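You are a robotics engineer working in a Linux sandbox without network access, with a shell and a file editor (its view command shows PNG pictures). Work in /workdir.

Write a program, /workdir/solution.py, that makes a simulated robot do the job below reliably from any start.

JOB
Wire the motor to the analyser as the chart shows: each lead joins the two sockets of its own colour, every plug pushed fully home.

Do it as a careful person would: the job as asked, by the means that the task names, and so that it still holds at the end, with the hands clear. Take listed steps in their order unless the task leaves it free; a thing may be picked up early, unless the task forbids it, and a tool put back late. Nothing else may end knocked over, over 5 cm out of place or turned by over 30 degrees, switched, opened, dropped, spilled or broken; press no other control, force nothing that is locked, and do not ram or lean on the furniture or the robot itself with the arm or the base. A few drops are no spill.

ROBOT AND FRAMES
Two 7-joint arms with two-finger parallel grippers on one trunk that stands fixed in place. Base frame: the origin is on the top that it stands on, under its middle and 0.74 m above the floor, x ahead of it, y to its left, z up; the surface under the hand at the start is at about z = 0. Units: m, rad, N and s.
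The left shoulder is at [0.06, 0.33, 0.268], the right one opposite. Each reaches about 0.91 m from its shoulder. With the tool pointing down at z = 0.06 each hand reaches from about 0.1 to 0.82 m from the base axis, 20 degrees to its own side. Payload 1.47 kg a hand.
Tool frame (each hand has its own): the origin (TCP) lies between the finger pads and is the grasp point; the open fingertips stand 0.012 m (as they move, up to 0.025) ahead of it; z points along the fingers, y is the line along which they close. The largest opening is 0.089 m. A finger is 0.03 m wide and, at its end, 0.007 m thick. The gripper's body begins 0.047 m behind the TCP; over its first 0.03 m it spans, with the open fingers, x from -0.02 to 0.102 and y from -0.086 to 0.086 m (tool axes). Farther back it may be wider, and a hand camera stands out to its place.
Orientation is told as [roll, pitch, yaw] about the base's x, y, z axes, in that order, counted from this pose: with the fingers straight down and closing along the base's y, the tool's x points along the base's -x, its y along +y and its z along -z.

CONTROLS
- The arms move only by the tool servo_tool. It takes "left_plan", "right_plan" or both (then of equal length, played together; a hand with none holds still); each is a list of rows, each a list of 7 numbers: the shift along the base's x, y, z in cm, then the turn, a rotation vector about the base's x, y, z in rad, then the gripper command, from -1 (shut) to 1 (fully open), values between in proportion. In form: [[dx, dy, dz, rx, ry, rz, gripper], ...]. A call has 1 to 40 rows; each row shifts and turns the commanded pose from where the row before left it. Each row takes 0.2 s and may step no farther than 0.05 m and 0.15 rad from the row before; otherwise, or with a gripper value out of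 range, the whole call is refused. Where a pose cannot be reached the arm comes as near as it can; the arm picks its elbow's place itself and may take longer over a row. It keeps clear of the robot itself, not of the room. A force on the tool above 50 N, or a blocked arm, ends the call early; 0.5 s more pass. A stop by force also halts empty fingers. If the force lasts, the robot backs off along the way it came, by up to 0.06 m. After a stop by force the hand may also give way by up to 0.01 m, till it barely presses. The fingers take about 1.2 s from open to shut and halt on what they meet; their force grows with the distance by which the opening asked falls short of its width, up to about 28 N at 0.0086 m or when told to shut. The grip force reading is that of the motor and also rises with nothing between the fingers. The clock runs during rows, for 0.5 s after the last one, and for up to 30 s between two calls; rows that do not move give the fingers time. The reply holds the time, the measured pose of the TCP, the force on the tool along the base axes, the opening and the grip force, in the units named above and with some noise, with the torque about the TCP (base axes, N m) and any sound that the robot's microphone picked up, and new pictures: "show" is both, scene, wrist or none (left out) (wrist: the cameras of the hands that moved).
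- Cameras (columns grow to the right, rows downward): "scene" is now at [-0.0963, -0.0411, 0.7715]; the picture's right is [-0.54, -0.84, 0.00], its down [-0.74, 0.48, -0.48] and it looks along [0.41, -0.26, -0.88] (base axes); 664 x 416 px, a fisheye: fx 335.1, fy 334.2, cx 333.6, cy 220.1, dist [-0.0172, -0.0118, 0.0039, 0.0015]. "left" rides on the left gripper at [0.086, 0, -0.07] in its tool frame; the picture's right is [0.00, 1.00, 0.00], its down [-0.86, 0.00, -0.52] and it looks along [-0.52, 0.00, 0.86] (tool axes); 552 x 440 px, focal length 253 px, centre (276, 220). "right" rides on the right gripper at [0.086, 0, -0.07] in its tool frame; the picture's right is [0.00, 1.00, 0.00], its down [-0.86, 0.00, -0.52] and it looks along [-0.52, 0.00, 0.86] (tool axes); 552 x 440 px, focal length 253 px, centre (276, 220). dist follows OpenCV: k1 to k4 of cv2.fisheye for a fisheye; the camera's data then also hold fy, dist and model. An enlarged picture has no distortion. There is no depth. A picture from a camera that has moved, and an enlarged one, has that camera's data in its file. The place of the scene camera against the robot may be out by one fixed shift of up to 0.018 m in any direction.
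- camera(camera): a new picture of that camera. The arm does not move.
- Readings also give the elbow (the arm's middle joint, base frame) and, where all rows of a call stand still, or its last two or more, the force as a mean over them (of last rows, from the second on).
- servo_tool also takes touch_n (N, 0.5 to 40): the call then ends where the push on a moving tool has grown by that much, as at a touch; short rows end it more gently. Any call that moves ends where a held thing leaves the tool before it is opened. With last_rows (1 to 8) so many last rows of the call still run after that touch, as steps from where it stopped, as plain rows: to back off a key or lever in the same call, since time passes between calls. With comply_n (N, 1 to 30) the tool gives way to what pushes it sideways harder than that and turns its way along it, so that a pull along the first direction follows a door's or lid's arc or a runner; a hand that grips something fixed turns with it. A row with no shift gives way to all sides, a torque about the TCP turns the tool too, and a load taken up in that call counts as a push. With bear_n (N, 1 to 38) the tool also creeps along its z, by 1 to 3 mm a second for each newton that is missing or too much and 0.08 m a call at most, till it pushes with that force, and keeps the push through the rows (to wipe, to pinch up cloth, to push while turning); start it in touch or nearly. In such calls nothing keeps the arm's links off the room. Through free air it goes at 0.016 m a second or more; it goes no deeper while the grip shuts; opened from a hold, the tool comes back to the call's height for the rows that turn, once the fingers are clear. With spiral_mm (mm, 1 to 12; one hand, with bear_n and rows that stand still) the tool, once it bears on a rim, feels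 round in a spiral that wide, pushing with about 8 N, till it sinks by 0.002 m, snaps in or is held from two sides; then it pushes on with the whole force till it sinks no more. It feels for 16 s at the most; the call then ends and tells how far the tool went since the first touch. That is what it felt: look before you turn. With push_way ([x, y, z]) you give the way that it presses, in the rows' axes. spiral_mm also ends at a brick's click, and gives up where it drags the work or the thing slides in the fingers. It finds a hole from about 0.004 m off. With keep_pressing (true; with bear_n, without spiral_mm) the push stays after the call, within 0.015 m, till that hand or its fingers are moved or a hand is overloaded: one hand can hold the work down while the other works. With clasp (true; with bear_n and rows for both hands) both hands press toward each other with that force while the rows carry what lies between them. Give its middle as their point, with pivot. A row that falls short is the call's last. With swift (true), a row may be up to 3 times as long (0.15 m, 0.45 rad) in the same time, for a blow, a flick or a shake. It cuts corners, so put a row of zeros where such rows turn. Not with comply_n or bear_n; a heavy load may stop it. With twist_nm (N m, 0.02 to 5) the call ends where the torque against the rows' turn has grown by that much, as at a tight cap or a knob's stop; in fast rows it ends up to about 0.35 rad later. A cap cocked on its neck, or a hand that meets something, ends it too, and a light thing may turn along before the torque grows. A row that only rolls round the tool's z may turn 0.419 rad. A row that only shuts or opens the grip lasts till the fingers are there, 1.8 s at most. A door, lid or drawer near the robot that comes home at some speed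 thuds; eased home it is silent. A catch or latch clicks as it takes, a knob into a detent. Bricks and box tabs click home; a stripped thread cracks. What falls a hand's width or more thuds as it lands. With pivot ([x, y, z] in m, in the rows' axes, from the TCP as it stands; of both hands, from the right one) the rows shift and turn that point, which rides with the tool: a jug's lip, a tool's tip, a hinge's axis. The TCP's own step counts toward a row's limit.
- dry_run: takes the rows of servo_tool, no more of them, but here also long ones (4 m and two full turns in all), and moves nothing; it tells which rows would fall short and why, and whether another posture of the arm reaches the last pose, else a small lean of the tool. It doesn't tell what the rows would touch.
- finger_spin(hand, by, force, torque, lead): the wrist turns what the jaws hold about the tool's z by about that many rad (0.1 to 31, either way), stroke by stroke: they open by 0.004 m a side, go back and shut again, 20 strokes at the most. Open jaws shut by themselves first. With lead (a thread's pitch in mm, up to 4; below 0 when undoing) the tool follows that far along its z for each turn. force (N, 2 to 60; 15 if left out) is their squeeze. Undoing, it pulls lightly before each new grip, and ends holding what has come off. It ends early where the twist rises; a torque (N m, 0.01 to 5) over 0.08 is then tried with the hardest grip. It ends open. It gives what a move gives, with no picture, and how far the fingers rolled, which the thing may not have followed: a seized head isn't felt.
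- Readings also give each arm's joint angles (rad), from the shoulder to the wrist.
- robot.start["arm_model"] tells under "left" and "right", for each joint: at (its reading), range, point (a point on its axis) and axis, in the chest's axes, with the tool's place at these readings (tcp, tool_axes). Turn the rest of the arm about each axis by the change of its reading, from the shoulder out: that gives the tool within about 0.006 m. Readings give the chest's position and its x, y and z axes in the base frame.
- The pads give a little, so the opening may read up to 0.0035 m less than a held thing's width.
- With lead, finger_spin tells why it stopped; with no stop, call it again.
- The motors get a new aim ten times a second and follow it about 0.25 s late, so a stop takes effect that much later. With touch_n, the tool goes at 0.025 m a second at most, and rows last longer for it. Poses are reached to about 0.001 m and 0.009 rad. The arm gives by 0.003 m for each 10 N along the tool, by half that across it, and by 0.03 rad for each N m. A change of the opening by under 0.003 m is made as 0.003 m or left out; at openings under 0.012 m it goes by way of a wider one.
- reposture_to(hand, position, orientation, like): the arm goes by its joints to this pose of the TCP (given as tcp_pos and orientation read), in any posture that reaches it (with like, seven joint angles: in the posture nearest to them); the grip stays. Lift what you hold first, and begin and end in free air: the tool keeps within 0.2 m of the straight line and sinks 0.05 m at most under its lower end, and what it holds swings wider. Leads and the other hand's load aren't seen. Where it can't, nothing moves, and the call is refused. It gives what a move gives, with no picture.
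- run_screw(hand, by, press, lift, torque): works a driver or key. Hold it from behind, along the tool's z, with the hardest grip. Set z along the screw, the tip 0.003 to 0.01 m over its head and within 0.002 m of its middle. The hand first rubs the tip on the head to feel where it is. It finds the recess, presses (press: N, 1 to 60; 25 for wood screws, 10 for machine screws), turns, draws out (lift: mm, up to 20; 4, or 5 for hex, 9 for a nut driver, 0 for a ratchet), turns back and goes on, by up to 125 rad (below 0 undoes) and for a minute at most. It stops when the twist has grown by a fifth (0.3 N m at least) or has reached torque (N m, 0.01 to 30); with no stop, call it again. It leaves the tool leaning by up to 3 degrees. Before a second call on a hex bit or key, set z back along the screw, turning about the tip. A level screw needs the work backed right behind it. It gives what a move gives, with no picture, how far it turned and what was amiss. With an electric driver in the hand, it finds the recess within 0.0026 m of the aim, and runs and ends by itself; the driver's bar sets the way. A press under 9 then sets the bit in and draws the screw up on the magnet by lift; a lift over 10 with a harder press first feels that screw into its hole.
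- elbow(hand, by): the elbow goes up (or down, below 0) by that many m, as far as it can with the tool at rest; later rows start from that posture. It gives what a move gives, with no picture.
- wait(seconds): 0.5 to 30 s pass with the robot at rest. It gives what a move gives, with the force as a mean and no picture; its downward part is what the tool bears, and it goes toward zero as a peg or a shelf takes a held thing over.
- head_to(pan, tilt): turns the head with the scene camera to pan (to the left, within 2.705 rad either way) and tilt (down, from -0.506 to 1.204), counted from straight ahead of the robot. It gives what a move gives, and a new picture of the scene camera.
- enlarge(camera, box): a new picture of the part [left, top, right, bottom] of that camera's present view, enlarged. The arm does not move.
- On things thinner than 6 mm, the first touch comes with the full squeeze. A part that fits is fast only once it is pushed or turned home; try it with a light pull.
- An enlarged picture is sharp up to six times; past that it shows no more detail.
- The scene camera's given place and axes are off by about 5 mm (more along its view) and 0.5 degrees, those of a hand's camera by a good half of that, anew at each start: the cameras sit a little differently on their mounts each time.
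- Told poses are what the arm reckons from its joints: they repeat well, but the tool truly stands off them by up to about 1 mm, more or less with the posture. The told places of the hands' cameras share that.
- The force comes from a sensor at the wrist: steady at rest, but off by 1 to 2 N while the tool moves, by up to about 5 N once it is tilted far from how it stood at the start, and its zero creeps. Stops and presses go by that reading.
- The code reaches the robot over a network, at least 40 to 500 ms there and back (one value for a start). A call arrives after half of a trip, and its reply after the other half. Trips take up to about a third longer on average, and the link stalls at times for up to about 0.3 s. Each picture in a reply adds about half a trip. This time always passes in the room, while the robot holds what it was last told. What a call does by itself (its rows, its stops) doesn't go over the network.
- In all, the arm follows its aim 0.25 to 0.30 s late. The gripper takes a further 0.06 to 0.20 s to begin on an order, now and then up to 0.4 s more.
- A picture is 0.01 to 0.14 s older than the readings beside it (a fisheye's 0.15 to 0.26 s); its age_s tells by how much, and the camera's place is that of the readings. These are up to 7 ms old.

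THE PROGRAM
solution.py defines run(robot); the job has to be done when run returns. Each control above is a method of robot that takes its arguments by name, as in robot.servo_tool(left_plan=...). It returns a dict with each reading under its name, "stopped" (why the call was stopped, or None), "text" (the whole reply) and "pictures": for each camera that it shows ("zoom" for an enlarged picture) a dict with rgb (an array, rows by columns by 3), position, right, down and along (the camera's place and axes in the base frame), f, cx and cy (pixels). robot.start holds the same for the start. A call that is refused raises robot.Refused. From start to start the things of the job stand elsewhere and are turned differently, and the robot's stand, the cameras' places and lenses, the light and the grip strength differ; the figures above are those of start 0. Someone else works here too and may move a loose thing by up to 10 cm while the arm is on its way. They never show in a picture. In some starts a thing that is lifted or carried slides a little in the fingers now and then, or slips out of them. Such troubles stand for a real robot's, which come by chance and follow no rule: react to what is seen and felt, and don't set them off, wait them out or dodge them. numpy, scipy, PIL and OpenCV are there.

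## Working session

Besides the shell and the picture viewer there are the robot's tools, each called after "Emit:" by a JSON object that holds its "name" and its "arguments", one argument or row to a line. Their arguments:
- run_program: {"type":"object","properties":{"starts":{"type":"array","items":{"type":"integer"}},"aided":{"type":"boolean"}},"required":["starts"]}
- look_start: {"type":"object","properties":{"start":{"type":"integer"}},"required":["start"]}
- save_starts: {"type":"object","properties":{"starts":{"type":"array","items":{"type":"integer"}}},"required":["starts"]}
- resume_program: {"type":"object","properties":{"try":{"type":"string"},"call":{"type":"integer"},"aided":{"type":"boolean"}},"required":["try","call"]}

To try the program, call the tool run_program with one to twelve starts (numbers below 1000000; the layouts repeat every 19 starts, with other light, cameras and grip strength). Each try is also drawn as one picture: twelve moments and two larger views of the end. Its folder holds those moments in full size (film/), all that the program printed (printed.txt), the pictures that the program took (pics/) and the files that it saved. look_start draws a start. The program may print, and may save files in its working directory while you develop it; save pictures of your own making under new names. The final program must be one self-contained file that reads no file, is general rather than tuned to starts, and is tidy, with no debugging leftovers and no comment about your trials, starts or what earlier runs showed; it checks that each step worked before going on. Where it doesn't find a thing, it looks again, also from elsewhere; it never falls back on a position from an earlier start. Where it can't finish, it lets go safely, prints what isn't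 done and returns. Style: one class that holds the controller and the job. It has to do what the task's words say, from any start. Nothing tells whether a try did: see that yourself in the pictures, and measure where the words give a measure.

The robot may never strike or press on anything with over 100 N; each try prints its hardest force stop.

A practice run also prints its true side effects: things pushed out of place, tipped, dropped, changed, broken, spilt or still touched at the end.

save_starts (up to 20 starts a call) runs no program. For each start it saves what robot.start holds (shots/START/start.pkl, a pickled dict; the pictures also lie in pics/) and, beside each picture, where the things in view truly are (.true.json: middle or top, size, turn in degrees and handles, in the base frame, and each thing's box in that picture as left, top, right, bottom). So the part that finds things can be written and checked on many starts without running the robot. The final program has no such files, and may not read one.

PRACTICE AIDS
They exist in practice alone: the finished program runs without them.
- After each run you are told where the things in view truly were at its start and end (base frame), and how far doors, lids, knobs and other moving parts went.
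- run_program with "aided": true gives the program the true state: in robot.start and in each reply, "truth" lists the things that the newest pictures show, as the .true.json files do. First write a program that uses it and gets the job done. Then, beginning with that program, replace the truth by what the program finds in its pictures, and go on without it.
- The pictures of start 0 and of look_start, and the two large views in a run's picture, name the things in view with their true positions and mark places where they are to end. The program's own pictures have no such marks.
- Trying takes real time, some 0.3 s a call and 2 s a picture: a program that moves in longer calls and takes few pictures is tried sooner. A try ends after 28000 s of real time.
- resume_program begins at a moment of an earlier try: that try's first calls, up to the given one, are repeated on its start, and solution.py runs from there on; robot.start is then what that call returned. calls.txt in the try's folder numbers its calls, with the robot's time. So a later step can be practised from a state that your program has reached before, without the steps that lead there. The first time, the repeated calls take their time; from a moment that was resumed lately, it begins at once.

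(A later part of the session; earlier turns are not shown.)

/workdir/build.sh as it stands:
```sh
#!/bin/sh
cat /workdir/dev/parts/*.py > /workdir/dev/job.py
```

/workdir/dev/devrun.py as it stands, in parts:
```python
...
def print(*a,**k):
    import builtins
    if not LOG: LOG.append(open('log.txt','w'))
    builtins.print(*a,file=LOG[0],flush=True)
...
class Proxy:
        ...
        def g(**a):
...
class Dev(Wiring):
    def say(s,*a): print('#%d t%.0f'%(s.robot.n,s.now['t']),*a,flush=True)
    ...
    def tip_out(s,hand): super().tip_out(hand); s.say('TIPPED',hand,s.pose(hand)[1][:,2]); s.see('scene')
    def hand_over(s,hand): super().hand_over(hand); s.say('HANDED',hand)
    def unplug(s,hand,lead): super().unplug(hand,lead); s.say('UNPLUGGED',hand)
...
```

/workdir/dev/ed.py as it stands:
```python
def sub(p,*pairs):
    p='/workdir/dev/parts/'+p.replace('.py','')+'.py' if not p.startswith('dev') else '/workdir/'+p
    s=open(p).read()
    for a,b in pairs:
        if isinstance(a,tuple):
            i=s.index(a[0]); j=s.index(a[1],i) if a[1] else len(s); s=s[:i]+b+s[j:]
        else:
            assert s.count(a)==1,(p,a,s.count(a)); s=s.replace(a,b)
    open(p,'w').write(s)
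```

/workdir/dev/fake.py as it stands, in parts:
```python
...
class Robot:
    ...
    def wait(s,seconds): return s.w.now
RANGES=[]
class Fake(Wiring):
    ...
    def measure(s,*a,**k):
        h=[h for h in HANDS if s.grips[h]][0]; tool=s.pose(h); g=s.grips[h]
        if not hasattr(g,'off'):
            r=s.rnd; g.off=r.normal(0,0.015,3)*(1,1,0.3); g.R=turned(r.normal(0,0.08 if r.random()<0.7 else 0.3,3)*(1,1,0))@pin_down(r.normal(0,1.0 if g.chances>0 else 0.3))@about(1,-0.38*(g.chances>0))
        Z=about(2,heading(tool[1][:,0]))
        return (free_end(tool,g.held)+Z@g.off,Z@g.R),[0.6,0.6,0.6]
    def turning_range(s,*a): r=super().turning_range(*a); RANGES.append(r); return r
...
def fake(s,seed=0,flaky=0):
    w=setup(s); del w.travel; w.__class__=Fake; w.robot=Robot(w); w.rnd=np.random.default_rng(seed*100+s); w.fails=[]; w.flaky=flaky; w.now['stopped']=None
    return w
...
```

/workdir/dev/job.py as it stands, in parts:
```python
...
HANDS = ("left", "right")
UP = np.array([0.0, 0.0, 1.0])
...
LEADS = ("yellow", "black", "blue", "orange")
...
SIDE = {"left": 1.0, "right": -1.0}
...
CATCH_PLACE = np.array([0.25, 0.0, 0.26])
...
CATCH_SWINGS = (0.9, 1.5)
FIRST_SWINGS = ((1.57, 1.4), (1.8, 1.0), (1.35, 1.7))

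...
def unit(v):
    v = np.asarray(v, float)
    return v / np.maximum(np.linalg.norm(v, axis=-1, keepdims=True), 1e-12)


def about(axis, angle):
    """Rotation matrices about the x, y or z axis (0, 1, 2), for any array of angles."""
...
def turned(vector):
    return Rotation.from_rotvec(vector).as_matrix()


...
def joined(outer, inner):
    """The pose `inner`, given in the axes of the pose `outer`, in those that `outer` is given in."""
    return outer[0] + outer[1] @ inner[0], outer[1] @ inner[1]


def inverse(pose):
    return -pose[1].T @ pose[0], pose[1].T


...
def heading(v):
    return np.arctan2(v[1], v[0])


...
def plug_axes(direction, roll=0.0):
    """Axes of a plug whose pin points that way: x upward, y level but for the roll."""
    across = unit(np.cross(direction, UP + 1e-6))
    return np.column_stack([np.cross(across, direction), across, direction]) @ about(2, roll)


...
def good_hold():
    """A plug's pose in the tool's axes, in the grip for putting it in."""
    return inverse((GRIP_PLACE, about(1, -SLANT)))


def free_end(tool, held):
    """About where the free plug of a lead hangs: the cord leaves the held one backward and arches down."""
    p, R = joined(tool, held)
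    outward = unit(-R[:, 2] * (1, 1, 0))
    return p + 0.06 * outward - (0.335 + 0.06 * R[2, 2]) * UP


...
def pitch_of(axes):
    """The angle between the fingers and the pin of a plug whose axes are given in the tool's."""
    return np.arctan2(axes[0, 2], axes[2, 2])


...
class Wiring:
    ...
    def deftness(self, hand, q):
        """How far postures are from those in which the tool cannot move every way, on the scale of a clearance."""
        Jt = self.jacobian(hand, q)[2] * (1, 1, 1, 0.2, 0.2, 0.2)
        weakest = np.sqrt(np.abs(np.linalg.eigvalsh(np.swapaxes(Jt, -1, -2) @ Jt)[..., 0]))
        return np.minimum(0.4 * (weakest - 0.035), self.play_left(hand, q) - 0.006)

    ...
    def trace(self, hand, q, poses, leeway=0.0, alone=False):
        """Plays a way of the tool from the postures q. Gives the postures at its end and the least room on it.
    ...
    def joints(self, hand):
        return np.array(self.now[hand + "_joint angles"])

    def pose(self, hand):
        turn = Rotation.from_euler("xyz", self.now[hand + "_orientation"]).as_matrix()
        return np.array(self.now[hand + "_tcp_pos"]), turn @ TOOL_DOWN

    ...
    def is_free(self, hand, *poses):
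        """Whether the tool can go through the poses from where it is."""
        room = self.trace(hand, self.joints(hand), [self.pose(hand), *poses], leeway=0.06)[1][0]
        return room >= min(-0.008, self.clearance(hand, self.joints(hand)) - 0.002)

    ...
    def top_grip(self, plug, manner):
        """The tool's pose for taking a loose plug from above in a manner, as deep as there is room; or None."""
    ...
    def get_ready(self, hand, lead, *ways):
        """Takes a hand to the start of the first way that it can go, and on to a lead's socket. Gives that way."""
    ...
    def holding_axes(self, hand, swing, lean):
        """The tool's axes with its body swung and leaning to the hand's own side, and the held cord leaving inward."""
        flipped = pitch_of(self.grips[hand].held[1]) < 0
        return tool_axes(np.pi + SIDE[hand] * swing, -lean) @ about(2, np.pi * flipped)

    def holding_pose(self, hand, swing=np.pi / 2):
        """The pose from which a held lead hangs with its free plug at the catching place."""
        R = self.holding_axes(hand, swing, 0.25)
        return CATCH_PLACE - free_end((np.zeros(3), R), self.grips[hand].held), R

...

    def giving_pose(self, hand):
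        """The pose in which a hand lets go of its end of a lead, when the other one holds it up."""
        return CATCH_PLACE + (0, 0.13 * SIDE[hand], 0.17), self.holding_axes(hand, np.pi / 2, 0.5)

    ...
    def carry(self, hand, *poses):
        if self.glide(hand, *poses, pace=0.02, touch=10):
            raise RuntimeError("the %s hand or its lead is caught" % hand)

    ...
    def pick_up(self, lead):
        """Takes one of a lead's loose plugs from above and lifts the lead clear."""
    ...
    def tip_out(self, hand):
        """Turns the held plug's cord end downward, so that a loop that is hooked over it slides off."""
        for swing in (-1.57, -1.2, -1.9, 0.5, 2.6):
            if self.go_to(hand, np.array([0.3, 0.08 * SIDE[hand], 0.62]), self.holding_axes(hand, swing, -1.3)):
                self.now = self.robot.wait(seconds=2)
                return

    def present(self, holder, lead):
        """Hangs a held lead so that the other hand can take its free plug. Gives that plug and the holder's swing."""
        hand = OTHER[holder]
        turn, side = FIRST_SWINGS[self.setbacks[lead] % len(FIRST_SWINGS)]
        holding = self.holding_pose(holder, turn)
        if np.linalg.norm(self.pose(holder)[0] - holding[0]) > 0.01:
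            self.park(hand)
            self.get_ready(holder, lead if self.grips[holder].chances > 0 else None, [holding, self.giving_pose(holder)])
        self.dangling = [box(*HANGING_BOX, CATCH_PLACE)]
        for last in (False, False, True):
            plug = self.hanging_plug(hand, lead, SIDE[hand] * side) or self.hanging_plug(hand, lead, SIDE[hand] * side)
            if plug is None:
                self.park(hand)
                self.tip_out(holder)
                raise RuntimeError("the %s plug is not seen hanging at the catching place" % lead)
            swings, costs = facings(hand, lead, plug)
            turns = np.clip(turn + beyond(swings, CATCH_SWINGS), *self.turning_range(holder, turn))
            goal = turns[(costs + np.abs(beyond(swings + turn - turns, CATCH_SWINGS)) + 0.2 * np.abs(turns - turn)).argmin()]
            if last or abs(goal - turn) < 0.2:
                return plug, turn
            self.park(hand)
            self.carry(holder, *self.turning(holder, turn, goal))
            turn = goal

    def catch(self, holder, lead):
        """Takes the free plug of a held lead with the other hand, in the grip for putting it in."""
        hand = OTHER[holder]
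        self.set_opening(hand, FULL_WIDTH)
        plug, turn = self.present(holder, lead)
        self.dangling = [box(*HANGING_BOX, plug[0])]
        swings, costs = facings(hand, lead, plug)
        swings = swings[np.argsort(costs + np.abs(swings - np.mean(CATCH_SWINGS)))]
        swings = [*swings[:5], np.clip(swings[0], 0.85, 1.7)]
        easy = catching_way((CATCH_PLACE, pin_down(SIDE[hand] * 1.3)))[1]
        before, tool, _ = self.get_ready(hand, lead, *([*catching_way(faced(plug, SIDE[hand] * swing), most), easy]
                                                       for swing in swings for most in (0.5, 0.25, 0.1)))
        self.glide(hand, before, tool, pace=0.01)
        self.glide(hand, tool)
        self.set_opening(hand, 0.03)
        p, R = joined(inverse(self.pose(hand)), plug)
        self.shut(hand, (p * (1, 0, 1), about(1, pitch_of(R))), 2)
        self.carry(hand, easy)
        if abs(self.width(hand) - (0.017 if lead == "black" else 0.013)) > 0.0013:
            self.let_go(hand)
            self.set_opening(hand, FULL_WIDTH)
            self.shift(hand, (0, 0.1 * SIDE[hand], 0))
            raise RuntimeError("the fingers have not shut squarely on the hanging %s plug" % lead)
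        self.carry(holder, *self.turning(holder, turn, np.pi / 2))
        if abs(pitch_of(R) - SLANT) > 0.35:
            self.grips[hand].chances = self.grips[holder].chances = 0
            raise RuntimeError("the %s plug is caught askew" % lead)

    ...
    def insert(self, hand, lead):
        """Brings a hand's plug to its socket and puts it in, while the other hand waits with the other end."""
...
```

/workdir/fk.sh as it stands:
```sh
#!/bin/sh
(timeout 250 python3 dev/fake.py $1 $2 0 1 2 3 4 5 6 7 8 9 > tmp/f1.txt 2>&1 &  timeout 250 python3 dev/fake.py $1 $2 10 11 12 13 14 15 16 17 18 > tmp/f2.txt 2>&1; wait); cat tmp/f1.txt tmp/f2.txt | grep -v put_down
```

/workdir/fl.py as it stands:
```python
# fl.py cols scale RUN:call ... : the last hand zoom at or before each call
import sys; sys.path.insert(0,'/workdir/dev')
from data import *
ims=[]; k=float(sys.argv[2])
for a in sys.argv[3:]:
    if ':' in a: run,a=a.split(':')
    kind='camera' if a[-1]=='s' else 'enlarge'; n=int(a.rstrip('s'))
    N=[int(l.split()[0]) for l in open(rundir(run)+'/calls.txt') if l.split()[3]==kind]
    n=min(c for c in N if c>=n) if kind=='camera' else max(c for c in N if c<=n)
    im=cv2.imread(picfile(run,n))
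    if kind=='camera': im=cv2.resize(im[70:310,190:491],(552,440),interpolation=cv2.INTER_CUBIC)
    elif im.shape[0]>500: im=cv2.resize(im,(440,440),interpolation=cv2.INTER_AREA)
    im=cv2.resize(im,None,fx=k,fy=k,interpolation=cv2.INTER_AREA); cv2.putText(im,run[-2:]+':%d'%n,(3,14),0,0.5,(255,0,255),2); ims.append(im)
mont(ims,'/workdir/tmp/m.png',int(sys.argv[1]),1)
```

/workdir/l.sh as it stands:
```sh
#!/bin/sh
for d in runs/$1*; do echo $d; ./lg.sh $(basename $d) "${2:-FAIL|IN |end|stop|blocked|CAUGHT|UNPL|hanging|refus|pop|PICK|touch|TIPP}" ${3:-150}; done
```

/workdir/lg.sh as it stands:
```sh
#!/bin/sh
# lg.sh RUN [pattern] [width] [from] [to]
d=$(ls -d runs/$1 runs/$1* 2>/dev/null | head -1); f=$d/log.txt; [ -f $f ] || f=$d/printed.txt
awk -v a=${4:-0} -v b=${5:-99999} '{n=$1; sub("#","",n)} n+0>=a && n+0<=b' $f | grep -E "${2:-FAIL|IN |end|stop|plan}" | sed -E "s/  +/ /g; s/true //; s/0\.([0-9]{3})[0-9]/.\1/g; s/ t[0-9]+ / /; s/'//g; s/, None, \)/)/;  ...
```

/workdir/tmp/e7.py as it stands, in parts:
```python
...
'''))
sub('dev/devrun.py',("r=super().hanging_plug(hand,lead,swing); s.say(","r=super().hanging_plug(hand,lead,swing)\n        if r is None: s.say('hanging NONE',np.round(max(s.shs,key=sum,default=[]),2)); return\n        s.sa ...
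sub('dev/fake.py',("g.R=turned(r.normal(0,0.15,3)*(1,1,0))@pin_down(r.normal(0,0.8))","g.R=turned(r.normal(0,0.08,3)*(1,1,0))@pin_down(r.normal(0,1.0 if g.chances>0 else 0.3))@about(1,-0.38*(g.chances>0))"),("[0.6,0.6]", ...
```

```bash
cd /workdir; cat > tmp/t40.py <<'E'
import sys; sys.path.insert(0,'/workdir/dev')
from fake import *
from collections import Counter
C=Counter(); n=0
for s in (0,3,5,8,11,14):
  for lead in LEADS:
    w=fake(s); w.lead=lead
    try:
        w.pick_up(lead); h=[h for h in HANDS if w.grips[h]][0]
        holding=w.holding_pose(h,1.57); w.get_ready(h,None,[holding,w.giving_pose(h)])
    except RuntimeError as e: continue
    n+=1
    for swing in (0,0.4,0.8,1.2,1.57,2.0,2.5):
      for lean in (-1.0,):
        for P in ((0.3,0.1,0.52),(0.38,0.15,0.5),(0.3,0.25,0.5),(0.4,0.3,0.5),(0.25,0.35,0.48),(0.45,0.2,0.6)):
            goal=np.array(P)*(1,SIDE[h],1),w.holding_axes(h,swing,lean)
            mid=goal[0],w.holding_axes(h,swing,0)
            C[swing,P]+=w.is_free(h,mid,goal)
print(n)
for P in dict.fromkeys(k[1] for k in C): print(P,[C[s,P] for s in (0,0.4,0.8,1.2,1.57,2.0,2.5)])
E
python3 tmp/t40.py
```

```text
24
(0.3, 0.1, 0.52) [np.int64(24), np.int64(20), np.int64(20), np.int64(20), np.int64(20), np.int64(2), np.int64(0)]
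(0.38, 0.15, 0.5) [np.int64(24), np.int64(21), np.int64(20), np.int64(20), np.int64(21), np.int64(23), np.int64(0)]
(0.3, 0.25, 0.5) [np.int64(22), np.int64(24), np.int64(21), np.int64(20), np.int64(20), np.int64(21), np.int64(24)]
(0.4, 0.3, 0.5) [np.int64(24), np.int64(24), np.int64(24), np.int64(21), np.int64(21), np.int64(24), np.int64(21)]
(0.25, 0.35, 0.48) [np.int64(21), np.int64(21), np.int64(22), np.int64(24), np.int64(21), np.int64(21), np.int64(24)]
(0.45, 0.2, 0.6) [np.int64(0), np.int64(0), np.int64(0), np.int64(0), np.int64(0), np.int64(0), np.int64(0)]
```

```bash
cd /workdir; grep -c "refused" runs/03*/log.txt runs/02[5-9]*/log.txt 2>/dev/null | grep -v ":0"; python3 - <<'E'
import sys; sys.path.insert(0,'/workdir/dev')
from ed import sub
sub('58_lead',(('    def tip_out','    def present'),'''    def tip_out(self, hand):
        """Turns the held plug's cord end downward for a moment, so that a loop that is hooked over it slides off."""
        start = self.pose(hand)
        for swing in (0.4, 0.8, 1.6):
            level, tipped = ((TIPPING_PLACE * (1, SIDE[hand], 1), self.holding_axes(hand, swing, lean)) for lean in (0, -1.15))
            if self.is_free(hand, level, tipped, level, start):
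                self.carry(hand, level, tipped)
                self.now = self.robot.wait(seconds=3)
                self.carry(hand, level, start)
                return

'''))
sub('05_things',('''HANGING_BOX = (-0.01, -0.01, -0.02), (0.01, 0.01, 0.22)
''','''HANGING_BOX = (-0.01, -0.01, -0.02), (0.01, 0.01, 0.22)
TIPPING_PLACE = np.array([0.3, 0.25, 0.52])
'''))
E
./build.sh; cat solution.py
```

```text
runs/035_start41/log.txt:2
runs/038_start41/log.txt:3
import sys; sys.path.insert(0,'/workdir/dev'); import devrun
def run(robot): devrun.go(robot,resume=('037_start41',579),lead='orange',setbacks=3)
```

Emit:
{"name": "resume_program", "arguments": {
  "try": "037_start41",
  "call": 579,
  "aided": true
}}

```text
start 41: the program ran to its end; ended at 1443 s after 151 calls; force stops 0; side effects: c lead is still touched; c lead is still touched; picture: runs/041_start41/film.png
truly, at the start (base frame, m): blue phase lead middle [0.409, -0.269, 0.003]; blue phase plug middle [0.317, -0.213, 0.006], turned 69.0 degrees; blue phase plug middle [0.302, -0.252, 0.006], turned 69.0 degrees; yellow phase lead middle [0.446, 0.405, 0.003]; yellow phase plug middle [0.338, 0.412, 0.006], turned 98.0 degrees; yellow phase plug middle [0.343, 0.37, 0.006], turned 98.0 degrees; orange phase lead middle [0.383, 0.21, 0.02]; orange phase plug middle [0.346, 0.253, 0.006], turned 56.0 degrees; orange phase plug middle [0.323, 0.218, 0.006], turned 56.0 degrees; sensor lead middle [0.36, -0.365, 0.003]; sensor plug middle [0.275, -0.301, 0.006], turned 64.0 degrees; sensor plug middle [0.257, -0.339, 0.006], turned 64.0 degrees; wiring chart middle [0.531, 0.077, 0.133], turned -88.0 degrees; motor test rig middle [0.25, 0.013, 0.027], turned -91.0 degrees
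truly, at the end (base frame, m): blue phase lead middle [0.229, 0.043, 0.08]; blue phase plug middle [0.216, 0.138, 0.055], turned -62.0 degrees; blue phase plug middle [0.214, -0.05, 0.055], turned -88.0 degrees; yellow phase lead middle [0.219, 0.02, 0.068]; yellow phase plug middle [0.215, 0.108, 0.055], turned -83.0 degrees; yellow phase plug middle [0.213, -0.08, 0.055], turned -124.0 degrees; orange phase lead middle [0.233, -0.002, 0.471]; orange phase plug middle [0.232, -0.03, 0.306], turned -179.0 degrees; orange phase plug middle [0.222, -0.048, 0.549], turned 108.0 degrees; sensor lead middle [0.151, 0.025, 0.102]; sensor plug middle [0.214, -0.018, 0.058], turned -92.0 degrees; sensor plug middle [0.215, 0.046, 0.058], turned -90.0 degrees; motor test rig middle [0.25, 0.013, 0.027], turned -91.0 degrees; wiring chart middle [0.531, 0.077, 0.133], turned -88.0 degrees
```

```bash
cd /workdir; ./l.sh 041
```

```text
runs/041_start41
#591 hanging NONE []
#599 hanging NONE []
#603 TIPPED left [-.000 -.250 -.968]
#604 FAIL the orange plug is not seen hanging at the catching place [advance, catch, present]
#617 hanging [-44. -30. -5.] tilt27 to-177 x165 [0.76 0.71 0.77] | err [-2. -0.7 -1.5] yaw246 tilt63
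#625 CAUGHT right w.012 [-11.4 0.0 30.7] b35.3 | err [-1.2 -0.8 -1.3] yaw242 tilt88
#655 hanging [-30. -7. 35.] tilt25 to44 x55 [0.59 0.55 0.78] | err [-2.4 -0.1 -0.8] yaw-83 tilt65
#665 hanging [-31. -7. 35.] tilt25 to43 x56 [0.57 0.64 0.76] | err [-2.6 -0.2 -0.9] yaw-83 tilt65
#675 hanging [ -6. -29. 35.] tilt24 to107 x120 [0.77 0.8 0.69] | err [-2.8 0.3 -0.8] yaw-19 tilt65
#675 FAIL the left hand has no posture for its next moves [advance, catch, get_ready]
#689 hanging [-15. -26. 35.] tilt24 to67 x86 [0.77 0.74 0.42] | err [-1.9 -0.9 -0.8] yaw-54 tilt66
#699 hanging [ 0. -28. 34.] tilt25 to117 x138 [0.74 0.72 0.47] | err [-1.9 0.7 -0.9] yaw-9 tilt65
#699 FAIL the left hand has no posture for its next moves [advance, catch, get_ready]
#713 hanging [-19. -22. 35.] tilt24 to54 x70 [0.78 0.67 0.44] | err [-2.3 0. -0.3] yaw-66 tilt66
#723 hanging [-28. -9. 35.] tilt24 to24 x28 [0.72 0.74 0.4 ] | err [-2. 0.4 -0.6] yaw263 tilt66
 #728 stop: stopped in row 2 (left hand): the held thing left the tool; the commanded pose is now the measured one
#728 FAIL the left hand has shut on nothing [advance, catch, shut]
#730 end 6 {yellow: 0, black: 0, blue: 0, orange: 4}
```

```bash
cd /workdir; python3 fl.py 3 0.8 041:651 653 655 723 728s 730s; ./lg.sh 041 "." 200 715 731
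```

```text
#723 hanging [-28. -9. 35.] tilt24 to24 x28 [0.72 0.74 0.4 ] | err [-2. 0.4 -0.6] yaw263 tilt66
 #728 stop: stopped in row 2 (left hand): the held thing left the tool; the commanded pose is now the measured one
#728 FAIL the left hand has shut on nothing [advance, catch, shut]
#730 end 6 {yellow: 0, black: 0, blue: 0, orange: 4}Traceback (most recent call last):
  File "/workdir/fl.py", line 9, in <module>
    n=min(c for c in N if c>=n) if kind=='camera' else max(c for c in N if c<=n)
      ~~~^^^^^^^^^^^^^^^^^^^^^^
ValueError: min() iterable argument is empty
```

View /workdir/tmp/m.png

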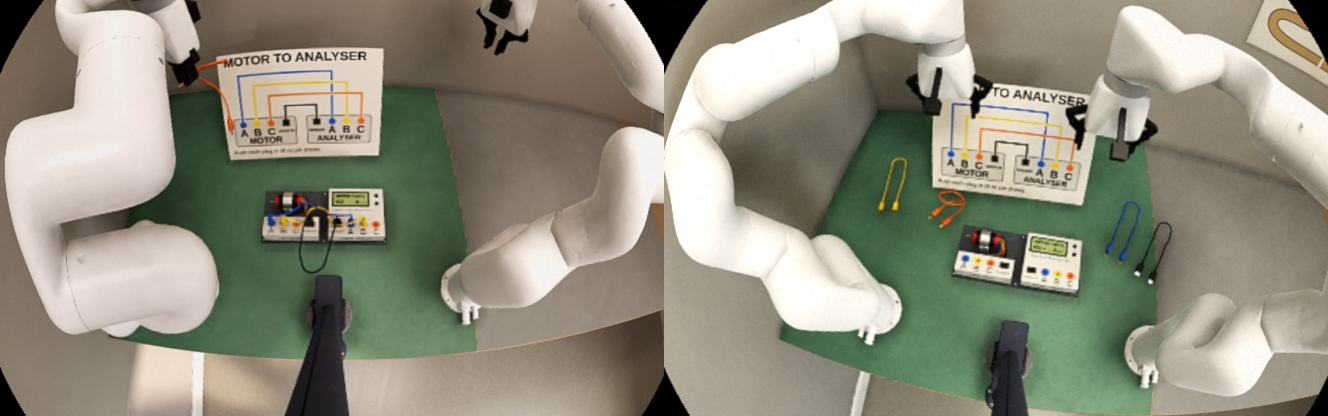

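```bash
cd /workdir; python3 fl.py 3 0.8 041:651 653 655 723 675s 727s; grep -n "" runs/041_start41/calls.txt | tail -12 | cut -c1-200
```

```text
719:719 1426.6 s enlarge
720:720 1428.2 s servo_tool
721:721 1428.5 s enlarge
722:722 1430.7 s servo_tool
723:723 1431.0 s enlarge
724:724 1433.3 s reposture_to
725:725 1436.4 s servo_tool
726:726 1437.4 s servo_tool
727:727 1439.6 s servo_tool
728:728 1441.1 s servo_tool
729:729 1441.4 s camera
730:730 1443.2 s servo_tool
```

View /workdir/tmp/m.png

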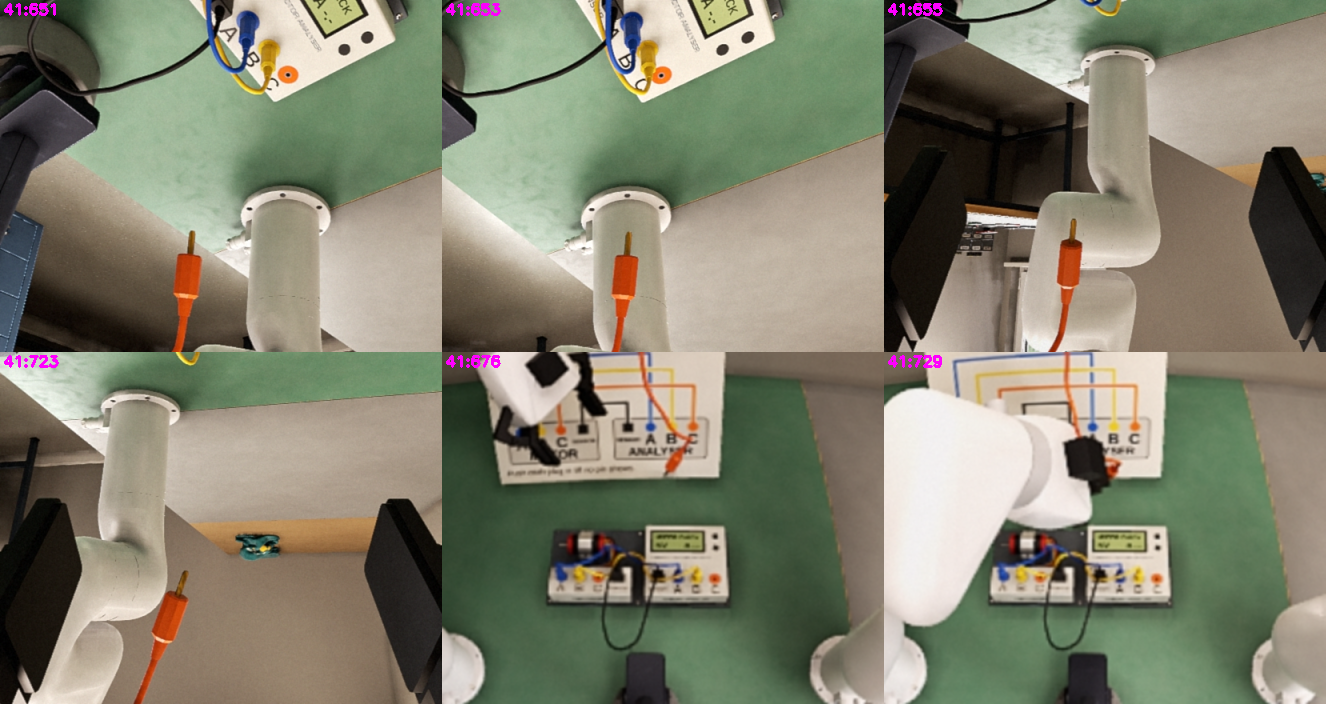

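```bash
cd /workdir; cat > tmp/t41.py <<'E'
import sys; sys.path.insert(0,'/workdir/dev')
from fake import *
def hp(w,h,tau,k,lean=0.25):
    held=w.grips[h].held
    R=about(2,k*tau)@w.holding_axes(h,np.pi/2,lean)@turned((1-k)*tau*held[1][:,2])
    return CATCH_PLACE-free_end((np.zeros(3),R),held),R
def rng(w,h,k,lean):
    out=[]
    for sg in (-1,1):
        best=0
        for end in np.arange(0.2,3.3,0.2)*sg:
            q,room=w.trace(h,w.joints(h),[hp(w,h,t,k,lean) for t in np.linspace(0,end,2+int(abs(end)/0.25))],alone=True)
            if min(room,w.deftness(h,q))>0: best=end
        out.append(best*SIDE[h])
    return sorted(out)
for kind in ('top','topflip','good'):
  for lean in (0.25,):
    for k in (1,0.8,0.65,0.5,0.35,0.2):
      res=[]
      for s in (0,3):
        for h in HANDS:
          w=fake(s); w.lead='blue'
          if kind=='good': held=good_hold()
          else:
            plug=(np.array([0.3,0.3,0.0065]),plug_axes(np.array([1.,0,0]))); held=joined(inverse(w.top_grip(plug,(np.pi*(kind=='top'),0,0.03))),plug)
          w.grips[h]=SimpleNamespace(held=held,chances=2*(kind=='good'),width=0.013)
          w.get_ready(h,'blue' if kind=='good' else None,[hp(w,h,0,k,lean),w.giving_pose(h)])
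          res.append(rng(w,h,k,lean))
      print(kind,lean,k,np.round(res,1).tolist(),flush=True)
E
python3 tmp/t41.py
```

```text
top 0.25 1 [[-0.6, 0.6], [-0.6, 0.2], [-0.6, 0.6], [-0.6, 0.2]]
top 0.25 0.8 [[-2.2, 0.8], [-2.0, 0.4], [-2.2, 0.8], [-2.0, 0.4]]
top 0.25 0.65 [[-3.2, 1.0], [-3.2, 0.6], [-3.2, 1.0], [-3.2, 0.6]]
top 0.25 0.5 [[-1.6, 1.8], [-3.2, 1.0], [-1.6, 1.8], [-3.2, 1.0]]
top 0.25 0.35 [[-1.6, 3.2], [-3.2, 3.2], [-1.6, 3.2], [-3.2, 3.2]]
top 0.25 0.2 [[-3.0, 3.2], [-1.6, 3.2], [-3.0, 3.2], [-1.6, 3.2]]
topflip 0.25 1 [[-0.4, 1.4], [-0.6, 1.4], [-0.4, 1.4], [-0.6, 1.4]]
topflip 0.25 0.8 [[-2.2, 2.4], [-2.2, 2.6], [-2.2, 2.4], [-2.2, 2.6]]
topflip 0.25 0.65 [[-3.2, 3.2], [-3.2, 3.2], [-3.2, 3.2], [-3.2, 3.2]]
topflip 0.25 0.5 [[-2.0, 3.2], [-3.2, 3.2], [-2.0, 3.2], [-3.2, 3.2]]
topflip 0.25 0.35 [[-2.0, 3.2], [-3.2, 3.2], [-2.0, 3.2], [-3.2, 3.2]]
topflip 0.25 0.2 [[-3.0, 3.2], [-2.6, 3.2], [-3.0, 3.2], [-2.6, 3.2]]
good 0.25 1 [[-1.0, 0.6], [-1.0, 0.4], [-1.0, 0.6], [-1.0, 0.4]]
good 0.25 0.8 [[-2.0, 1.2], [-2.0, 0.6], [-2.0, 1.2], [-2.0, 0.6]]
good 0.25 0.65 [[-3.2, 2.2], [-3.2, 1.4], [-3.2, 2.2], [-3.2, 1.4]]
good 0.25 0.5 [[-3.2, 3.2], [-3.2, 3.2], [-3.2, 3.2], [-3.2, 3.2]]
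good 0.25 0.35 [[-3.2, 3.2], [-2.0, 3.2], [-3.2, 3.2], [-2.0, 3.2]]
good 0.25 0.2 [[-1.6, 1.8], [-1.0, 1.8], [-1.6, 1.8], [-1.0, 1.8]]
```

```bash
cd /workdir; python3 - <<'E'
import sys; sys.path.insert(0,'/workdir/dev')
from ed import sub
sub('55_plan',(('    def holding_pose','    def giving_pose'),'''    def holding_pose(self, hand, turn=0.0):
        """The pose from which a held lead hangs with its free plug at the catching place, turned so far.

        Since the cord arches over, swinging the held plug and spinning it about its pin both turn the free one.
        """
        held, turn = self.grips[hand].held, SIDE[hand] * turn
        R = about(2, 0.42 * turn) @ self.holding_axes(hand, np.pi / 2, 0.25) @ turned(0.58 * turn * held[1][:, 2])
        return CATCH_PLACE - free_end((np.zeros(3), R), held), R

    def turning(self, hand, start, end):
        """The holding poses on the way from one turn to another."""
        return [self.holding_pose(hand, turn) for turn in np.linspace(start, end, 1 + int(np.ceil(abs(end - start) / 0.3)))]

    def turning_range(self, hand, start):
        """The least and the greatest turn that a holding hand can make with ease."""
        free = [start]
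        for end in np.arange(-2.4, 2.5, 0.4):
            q, room = self.trace(hand, self.joints(hand), self.turning(hand, start, end), alone=True)
            free += [end] * bool(min(room, self.deftness(hand, q)) > 0)
        return min(free), max(free)

'''))
sub('05_things',("FIRST_SWINGS = ((1.57, 1.4), (1.8, 1.0), (1.35, 1.7))","FIRST_SWINGS = ((0, 1.4), (0.5, 1.0), (-0.5, 1.7))"))
sub('58_lead',("self.turning(holder, turn, np.pi / 2)","self.turning(holder, turn, 0)"),
("""            if last or abs(goal - turn) < 0.2:""","""            if last or abs(goal - turn) < 0.25:"""))
sub('dev/fake.py',("        Z=about(2,heading(tool[1][:,0]))\n","""        P=joined(tool,g.held)[1]; c=-P[:,2]; ax=unit(np.cross(c,-UP)); T=turned(ax*np.arccos(-c[2]))@P
        Z=about(2,heading(T[:,1])+np.pi/2*(1 if pitch_of(g.held[1])>0 else -1)*FS)\n"""),("RANGES=[]","RANGES=[]; FS=1"),
("g.off=r.normal(0,0.015,3)*(1,1,0.3)","g.off=r.normal(0,0.02,3)*(1,1,0.3)+UP*0.035*(r.random()<0.3)"),("r.normal(0,1.0 if g.chances>0 else 0.3)","r.normal(0,2.0 if g.chances>0 else 0.3)"))
sub('dev/devrun.py',("    def hand_over(s","    def turning(s,h,a,b):\n        if sys._getframe(1).f_code.co_name=='present': s.say('turning %.2f -> %.2f'%(a,b))\n        return super().turning(h,a,b)\n    def hand_over(s"))
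E
./build.sh; sed -i 's/|TIPP}/|TIPP|turning}/' l.sh; ./fk.sh 0 0
```

```text
0 in 8 calls 279 far 0.296 big 1.5 6s
1 in 8 calls 277 far 0.299 big 1.8 6s
2 in 8 calls 285 far 0.298 big 1.4 6s
3 in 8 calls 294 far 0.301 big 1.3 6s
4 in 8 calls 279 far 0.296 big 1.2 6s
5 in 8 calls 281 far 0.301 big 1.5 6s
6 in 8 calls 276 far 0.303 big 1.4 6s
7 in 8 calls 288 far 0.297 big 1.8 7s
8 in 8 calls 275 far 0.307 big 1.4 6s
9 in 8 calls 285 far 0.302 big 1.5 6s
10 in 8 calls 273 far 0.304 big 2.3 6s
11 in 8 calls 279 far 0.296 big 1.4 7s
12 in 8 calls 282 far 0.297 big 1.6 6s
13 in 8 calls 282 far 0.303 big 1.5 6s
14 in 8 calls 277 far 0.296 big 1.7 6s
15 in 8 calls 282 far 0.296 big 1.8 6s
16 in 8 calls 374 far 0.299 big 1.8 8s
     1 bla:the arm fell short[together] r q6:-32@1.0
     1 bla:the black plug is caught ask[catch]
     1 bla:the right hand has no postur[catch get_ready]
17 in 8 calls 352 far 0.307 big 2.1 7s
     2 bla:the arm's way is not free[insert] l jump:-8@0.4
18 in 8 calls 276 far 0.301 big 1.5 6s
```

```bash
cd /workdir; ./lg.sh 041 "==" | head
```

```text
#580 == orange
#606 == orange
#626 == orange
#641 == orange
#677 == orange
#701 == orange
```

Emit:
{"name": "resume_program", "arguments": {
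  "try": "037_start41",
  "call": 579,
  "aided": true
}}

```text
start 41: the program ran to its end; ended at 1531 s after 220 calls; force stops 1, the hardest at 50 N; side effects: none; picture: runs/042_start41/film.png
truly, at the start (base frame, m): blue phase lead middle [0.409, -0.269, 0.003]; blue phase plug middle [0.317, -0.213, 0.006], turned 69.0 degrees; blue phase plug middle [0.302, -0.252, 0.006], turned 69.0 degrees; yellow phase lead middle [0.446, 0.405, 0.003]; yellow phase plug middle [0.338, 0.412, 0.006], turned 98.0 degrees; yellow phase plug middle [0.343, 0.37, 0.006], turned 98.0 degrees; orange phase lead middle [0.383, 0.21, 0.02]; orange phase plug middle [0.346, 0.253, 0.006], turned 56.0 degrees; orange phase plug middle [0.323, 0.218, 0.006], turned 56.0 degrees; sensor lead middle [0.36, -0.365, 0.003]; sensor plug middle [0.275, -0.301, 0.006], turned 64.0 degrees; sensor plug middle [0.257, -0.339, 0.006], turned 64.0 degrees; wiring chart middle [0.531, 0.077, 0.133], turned -88.0 degrees; motor test rig middle [0.25, 0.013, 0.027], turned -91.0 degrees
truly, at the end (base frame, m): blue phase lead middle [0.224, 0.049, 0.077]; blue phase plug middle [0.224, 0.144, 0.055], turned -61.0 degrees; blue phase plug middle [0.215, -0.044, 0.055], turned -91.0 degrees; yellow phase lead middle [0.221, 0.027, 0.067]; yellow phase plug middle [0.222, 0.114, 0.055], turned -90.0 degrees; yellow phase plug middle [0.214, -0.074, 0.055], turned -126.0 degrees; orange phase lead middle [0.242, -0.05, 0.073]; orange phase plug middle [0.217, 0.079, 0.062], turned 97.0 degrees; orange phase plug middle [0.323, -0.146, 0.007], turned 106.0 degrees; sensor lead middle [0.155, 0.029, 0.104]; sensor plug middle [0.216, -0.013, 0.058], turned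 -93.0 degrees; sensor plug middle [0.22, 0.049, 0.058], turned -92.0 degrees; wiring chart middle [0.531, 0.077, 0.133], turned -88.0 degrees
```

```bash
cd /workdir; ./l.sh 042 "" 170; ./lg.sh 042 "look|peck|press" 190 670 800
```

```text
runs/042_start41
#591 hanging NONE []
#599 hanging NONE []
#603 TIPPED left [-.005 -.247 -.968]
#604 FAIL the orange plug is not seen hanging at the catching place [advance, catch, present]
#616 hanging [-44. -32. -4.] tilt27 to-176 x29 [0.8 0.65 0.74] | err [-1.6 -0.6 -0.8] yaw247 tilt63
#624 CAUGHT right w.012 [-11.1 0.0 30.6] b35.1 | err [-1.1 -0.9 -1.5] yaw242 tilt89
#650 hanging [-25. -14. 36.] tilt25 to57 x64 [0.73 0.63 0.77] | err [-2.4 0. -0.9] yaw-70 tilt65
#652 turning 0.50 -> 1.50
#661 hanging [-52. -13. 42.] tilt24 to68 x67 [0.45 0.73 0.61] | err [-2.2 0.9 0.4] yaw-54 tilt66
#662 turning 1.50 -> 0.40
#671 hanging [-39. -17. 36.] tilt24 to57 x61 [0.61 0.7 0.77] | err [-1.5 1.4 -0.1] yaw-70 tilt67
#679 CAUGHT left w.013 [-14.2 0.0 28.5] b46.8 | err [ 2. 8. -0.1] yaw266 tilt77
#764 FAIL the orange plug does not go home [advance, insert, push_home]
#766 touch 8 [.238 0.078 0.086 ] [ 1.6 -2.9 2.6]
 #767 stop: stopped in row 4 (left hand): the force on the tool passed its limit at 50 N (the readings are from after the 
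#767 FAIL stopped in row 4 (left hand): the force on the tool passed its limit at 50 N (the readings are from after the stop); the commanded pose is now the measured one 
#773 touch 10 [.240 .077 .102] [ 0.3 -1.6 0.5]
#773 FAIL the left hand or its lead is caught [together, carry]
 #783 stop: stopped (right hand): the held thing left the tool; the commanded pose is now the measured one
#783 FAIL stopped (right hand): the held thing left the tool; the commanded pose is now the measured one [advance, catch, present, get_ready, travel]
#793 FAIL no orange plug can be reached [advance, pick_up]
#799 end 6 {yellow: 0, black: 0, blue: 0, orange: 4}
#695 look [-14.2 -0.3 28.8] b46.7 err [ 8. 0.7 -1.7] yaw192 tilt89 z15.3 way [45.9 1.6] blind [ 0.1 -0.5] [0.2 0.16 0.45 0.65]
#705 peck [ 0.8 0.3 -3.9]
#706 look [-14.3 -0.2 27.1] b46.5 err [ 8. -0.1 0.1] yaw190 tilt89 z0.1 way [ 9.5 -0.3] blind [ 8.2 -1.4] [0.19 0.34 0.41 0.43]
#712 peck [0.2 0.3 0.1]
#713 look [-14.4 0.1 27.2] b46.7 err [7.6 0.3 0.1] yaw190 tilt89 z0.1 way [-0.3 -0.3] blind [-1.5 -1.1] [0.21 0.34 0.42 0.51]
#722 peck [-0. 0.5 0. ]
#723 look [-14.5 0.2 26.5] b46.6 err [ 8. -0.7 0.7] yaw189 tilt88 z0.7 way [ 2.5 -0.3] blind [-1.9 -1.2] [0.25 0.22 0.42 0.54]
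#732 peck [0.1 0.5 0. ]
#733 look [-14.6 -0.1 26.5] b46.4 err [ 8.1 -0.2 0.7] yaw189 tilt88 z0.7 way [ 1.9 -0.5] blind [-2.9 -1.6] [0.29 0.28 0.42 0.5 ]
#745 peck [ 0.5 0.2 -7.6]
#752 press 13 False z0 77.4 0.0:-0,0,4 0.0,1,7 -0.4,1,9 -1.1:-0,2,11 -1.4:-0,2,12 -2.0:-1,1,15 -1.7,-3,-0
#761 press 18 False z0 75.7 0.0,-0,3 -0.1:-1,0,7 -0.1,1,10 -0.2:-0,-0,13 -0.6:-1,0,16 -1.6:-1,0,16 -1.9:-2,1,19 -1.5,-3,0
```

```bash
cd /workdir; python3 fl.py 3 0.8 042:680 695 753 764s 767s 783s
```

```text
(no output)
```

View /workdir/tmp/m.png

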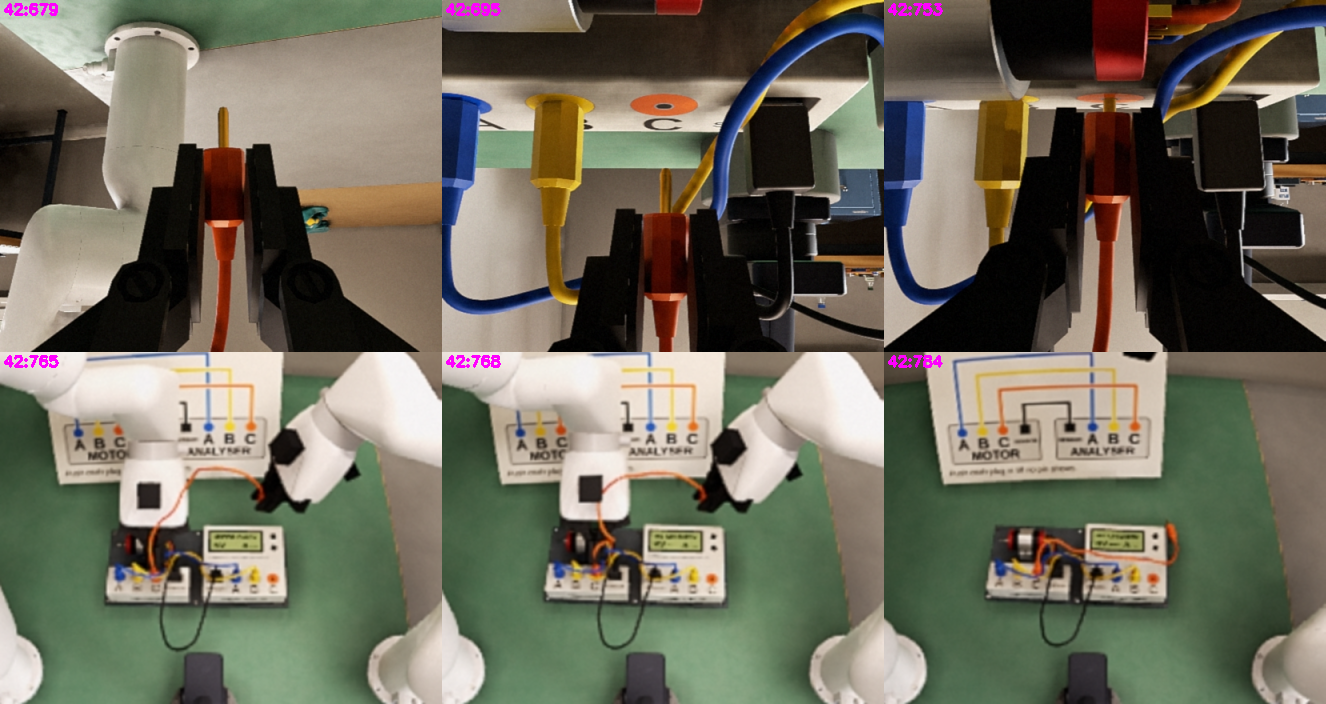

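```bash
cd /workdir; cat > tmp/t42.py <<'E'
import sys; sys.path.insert(0,'/workdir/dev')
from fake import *
def hp(w,h,tau,lean,az,z,k):
    held=w.grips[h].held
    ax=about(2,SIDE[h]*az)@np.array([0,1.,0])
    f=lambda t: turned(lean*ax)@about(2,t)@w.holding_axes(h,np.pi/2,0)
    R=f(tau)
    return np.array([0.25,0,z])-k*free_end((np.zeros(3),R),held)-(1-k)*free_end((np.zeros(3),f(0)),held),R
def rng(w,h,*a):
    out=[]
    for sg in (-1,1):
        best=0
        for end in np.arange(0.2,3.3,0.2)*sg:
            q,room=w.trace(h,w.joints(h),[hp(w,h,t,*a) for t in np.linspace(0,end,2+int(abs(end)/0.25))],alone=True)
            if min(room,w.deftness(h,q))>0: best=end
        out.append(best*SIDE[h])
    return sorted(out)
for a in ((0.25,1.57,0.26,1),(0.25,2.1,0.26,1),(0.35,2.1,0.26,1),(0.35,2.1,0.26,0.5),(0.45,2.1,0.26,1)):
    res=[]
    for kind in ('top','topflip','good'):
        for h in HANDS:
          w=fake(0); w.lead='blue'
          if kind=='good': held=good_hold()
          else:
            plug=(np.array([0.3,0.3,0.0065]),plug_axes(np.array([1.,0,0]))); held=joined(inverse(w.top_grip(plug,(np.pi*(kind=='top'),0,0.03))),plug)
          w.grips[h]=SimpleNamespace(held=held,chances=2*(kind=='good'),width=0.013)
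          try:
            w.get_ready(h,'blue' if kind=='good' else None,[hp(w,h,0,*a),w.giving_pose(h)])
            res.append(rng(w,h,*a))
          except RuntimeError: res.append([0,0])
    print(a,np.round(res,1).tolist(),hp(w,h,0,*a)[1][:,2].round(2),flush=True)
E
python3 tmp/t42.py
```

```text
(0.25, 1.57, 0.26, 1) [[-1.2, 0.6], [-1.4, 0.2], [-1.0, 1.6], [-1.4, 2.2], [-3.2, 0.6], [-3.2, 0.4]] [-0.    0.25 -0.97]
(0.25, 2.1, 0.26, 1) [[-1.4, 0.6], [-1.6, 0.4], [-1.2, 2.0], [-1.6, 2.2], [-3.2, 0.6], [-3.2, 0.4]] [ 0.12  0.21 -0.97]
(0.35, 2.1, 0.26, 1) [[-3.2, 0.6], [-3.2, 0.4], [-2.2, 3.0], [-2.4, 2.8], [-3.2, 0.8], [-3.2, 0.4]] [ 0.17  0.3  -0.94]
(0.35, 2.1, 0.26, 0.5) [[-3.2, 0.6], [-3.2, 0.4], [-2.2, 3.2], [-2.4, 3.2], [-3.2, 0.8], [-3.2, 0.4]] [ 0.17  0.3  -0.94]
(0.45, 2.1, 0.26, 1) [[-3.2, 0.8], [-3.2, 0.4], [-2.2, 3.2], [-2.4, 3.2], [-3.2, 0.6], [-3.2, 0.4]] [ 0.22  0.38 -0.9 ]
```

```bash
cd /workdir; sed -i 's/^for a in .*/for a in ((0.3,1.57,0.26,1),(0.35,1.57,0.26,1),(0.3,1.8,0.26,1),(0.33,1.8,0.26,1)):/' tmp/t42.py; python3 tmp/t42.py; sed -n '/^def fit/,/^def /p' dev/parts/14_vision.py | head -90
```

```text
(0.3, 1.57, 0.26, 1) [[-1.6, 0.6], [-1.8, 0.4], [-1.6, 2.0], [-1.8, 2.6], [-3.2, 0.6], [-3.2, 0.4]] [-0.    0.3  -0.96]
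(0.35, 1.57, 0.26, 1) [[-2.0, 0.6], [-3.2, 0.4], [-2.2, 2.2], [-2.2, 3.0], [-3.2, 0.6], [-3.2, 0.4]] [-0.    0.34 -0.94]
(0.3, 1.8, 0.26, 1) [[-1.6, 0.6], [-2.0, 0.4], [-1.8, 2.2], [-2.0, 2.6], [-3.2, 0.6], [-3.2, 0.4]] [ 0.07  0.29 -0.96]
(0.33, 1.8, 0.26, 1) [[-2.0, 0.6], [-3.2, 0.4], [-2.2, 2.4], [-2.4, 2.8], [-3.2, 0.6], [-3.2, 0.4]] [ 0.07  0.32 -0.95]
def fit(arrange, spread, reaches=NEAR):
    """Moves models onto the edges in pictures.

    arrange(x) lists (view, parts, pose) for the parameters x, which are near zero within `spread`.
    Gives x and, for each entry of the list, the share of its outline that was found in place.
    """
    spread = np.asarray(spread, float)
    x = np.zeros(len(spread))
    for reach in reaches:
        matches = [edges(*entry, reach) for entry in arrange(x)]

        def misses(x):
            return np.concatenate([
                ((project(view, points @ R.T + p) - found) * normals).sum(1) * pixel
                for (view, _, (p, R)), (points, normals, found, _, pixel) in zip(arrange(x), matches)])

        miss = misses(x)
        slope = np.column_stack([(misses(x + 1e-3 * nudge) - miss) / 1e-3 for nudge in np.diag(spread)])
        strength = np.concatenate([m[3] for m in matches])
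        noise = np.concatenate([np.full(len(m[3]), 0.00015 + 0.3 * m[4]) for m in matches])
        change = np.zeros(len(x))
        scale = np.maximum(0.25 * reach, noise)
        for _ in range(8):
            weight = 0.15 * strength / (scale * noise) / (1 + ((miss + slope @ change) / scale) ** 2)
            change = -np.linalg.solve(slope.T * weight @ slope + np.eye(len(x)), slope.T @ (weight * miss) + x / spread)
        x = x + change * spread
    good = strength * np.exp(-0.5 * ((miss + slope @ change) / (1.3 * noise)) ** 2)
    shares = np.split(good, np.cumsum([len(m[3]) for m in matches])[:-1])
    return x, [share.sum() / max(len(share), 40) for share in shares]


def nudged(pose, x):
```

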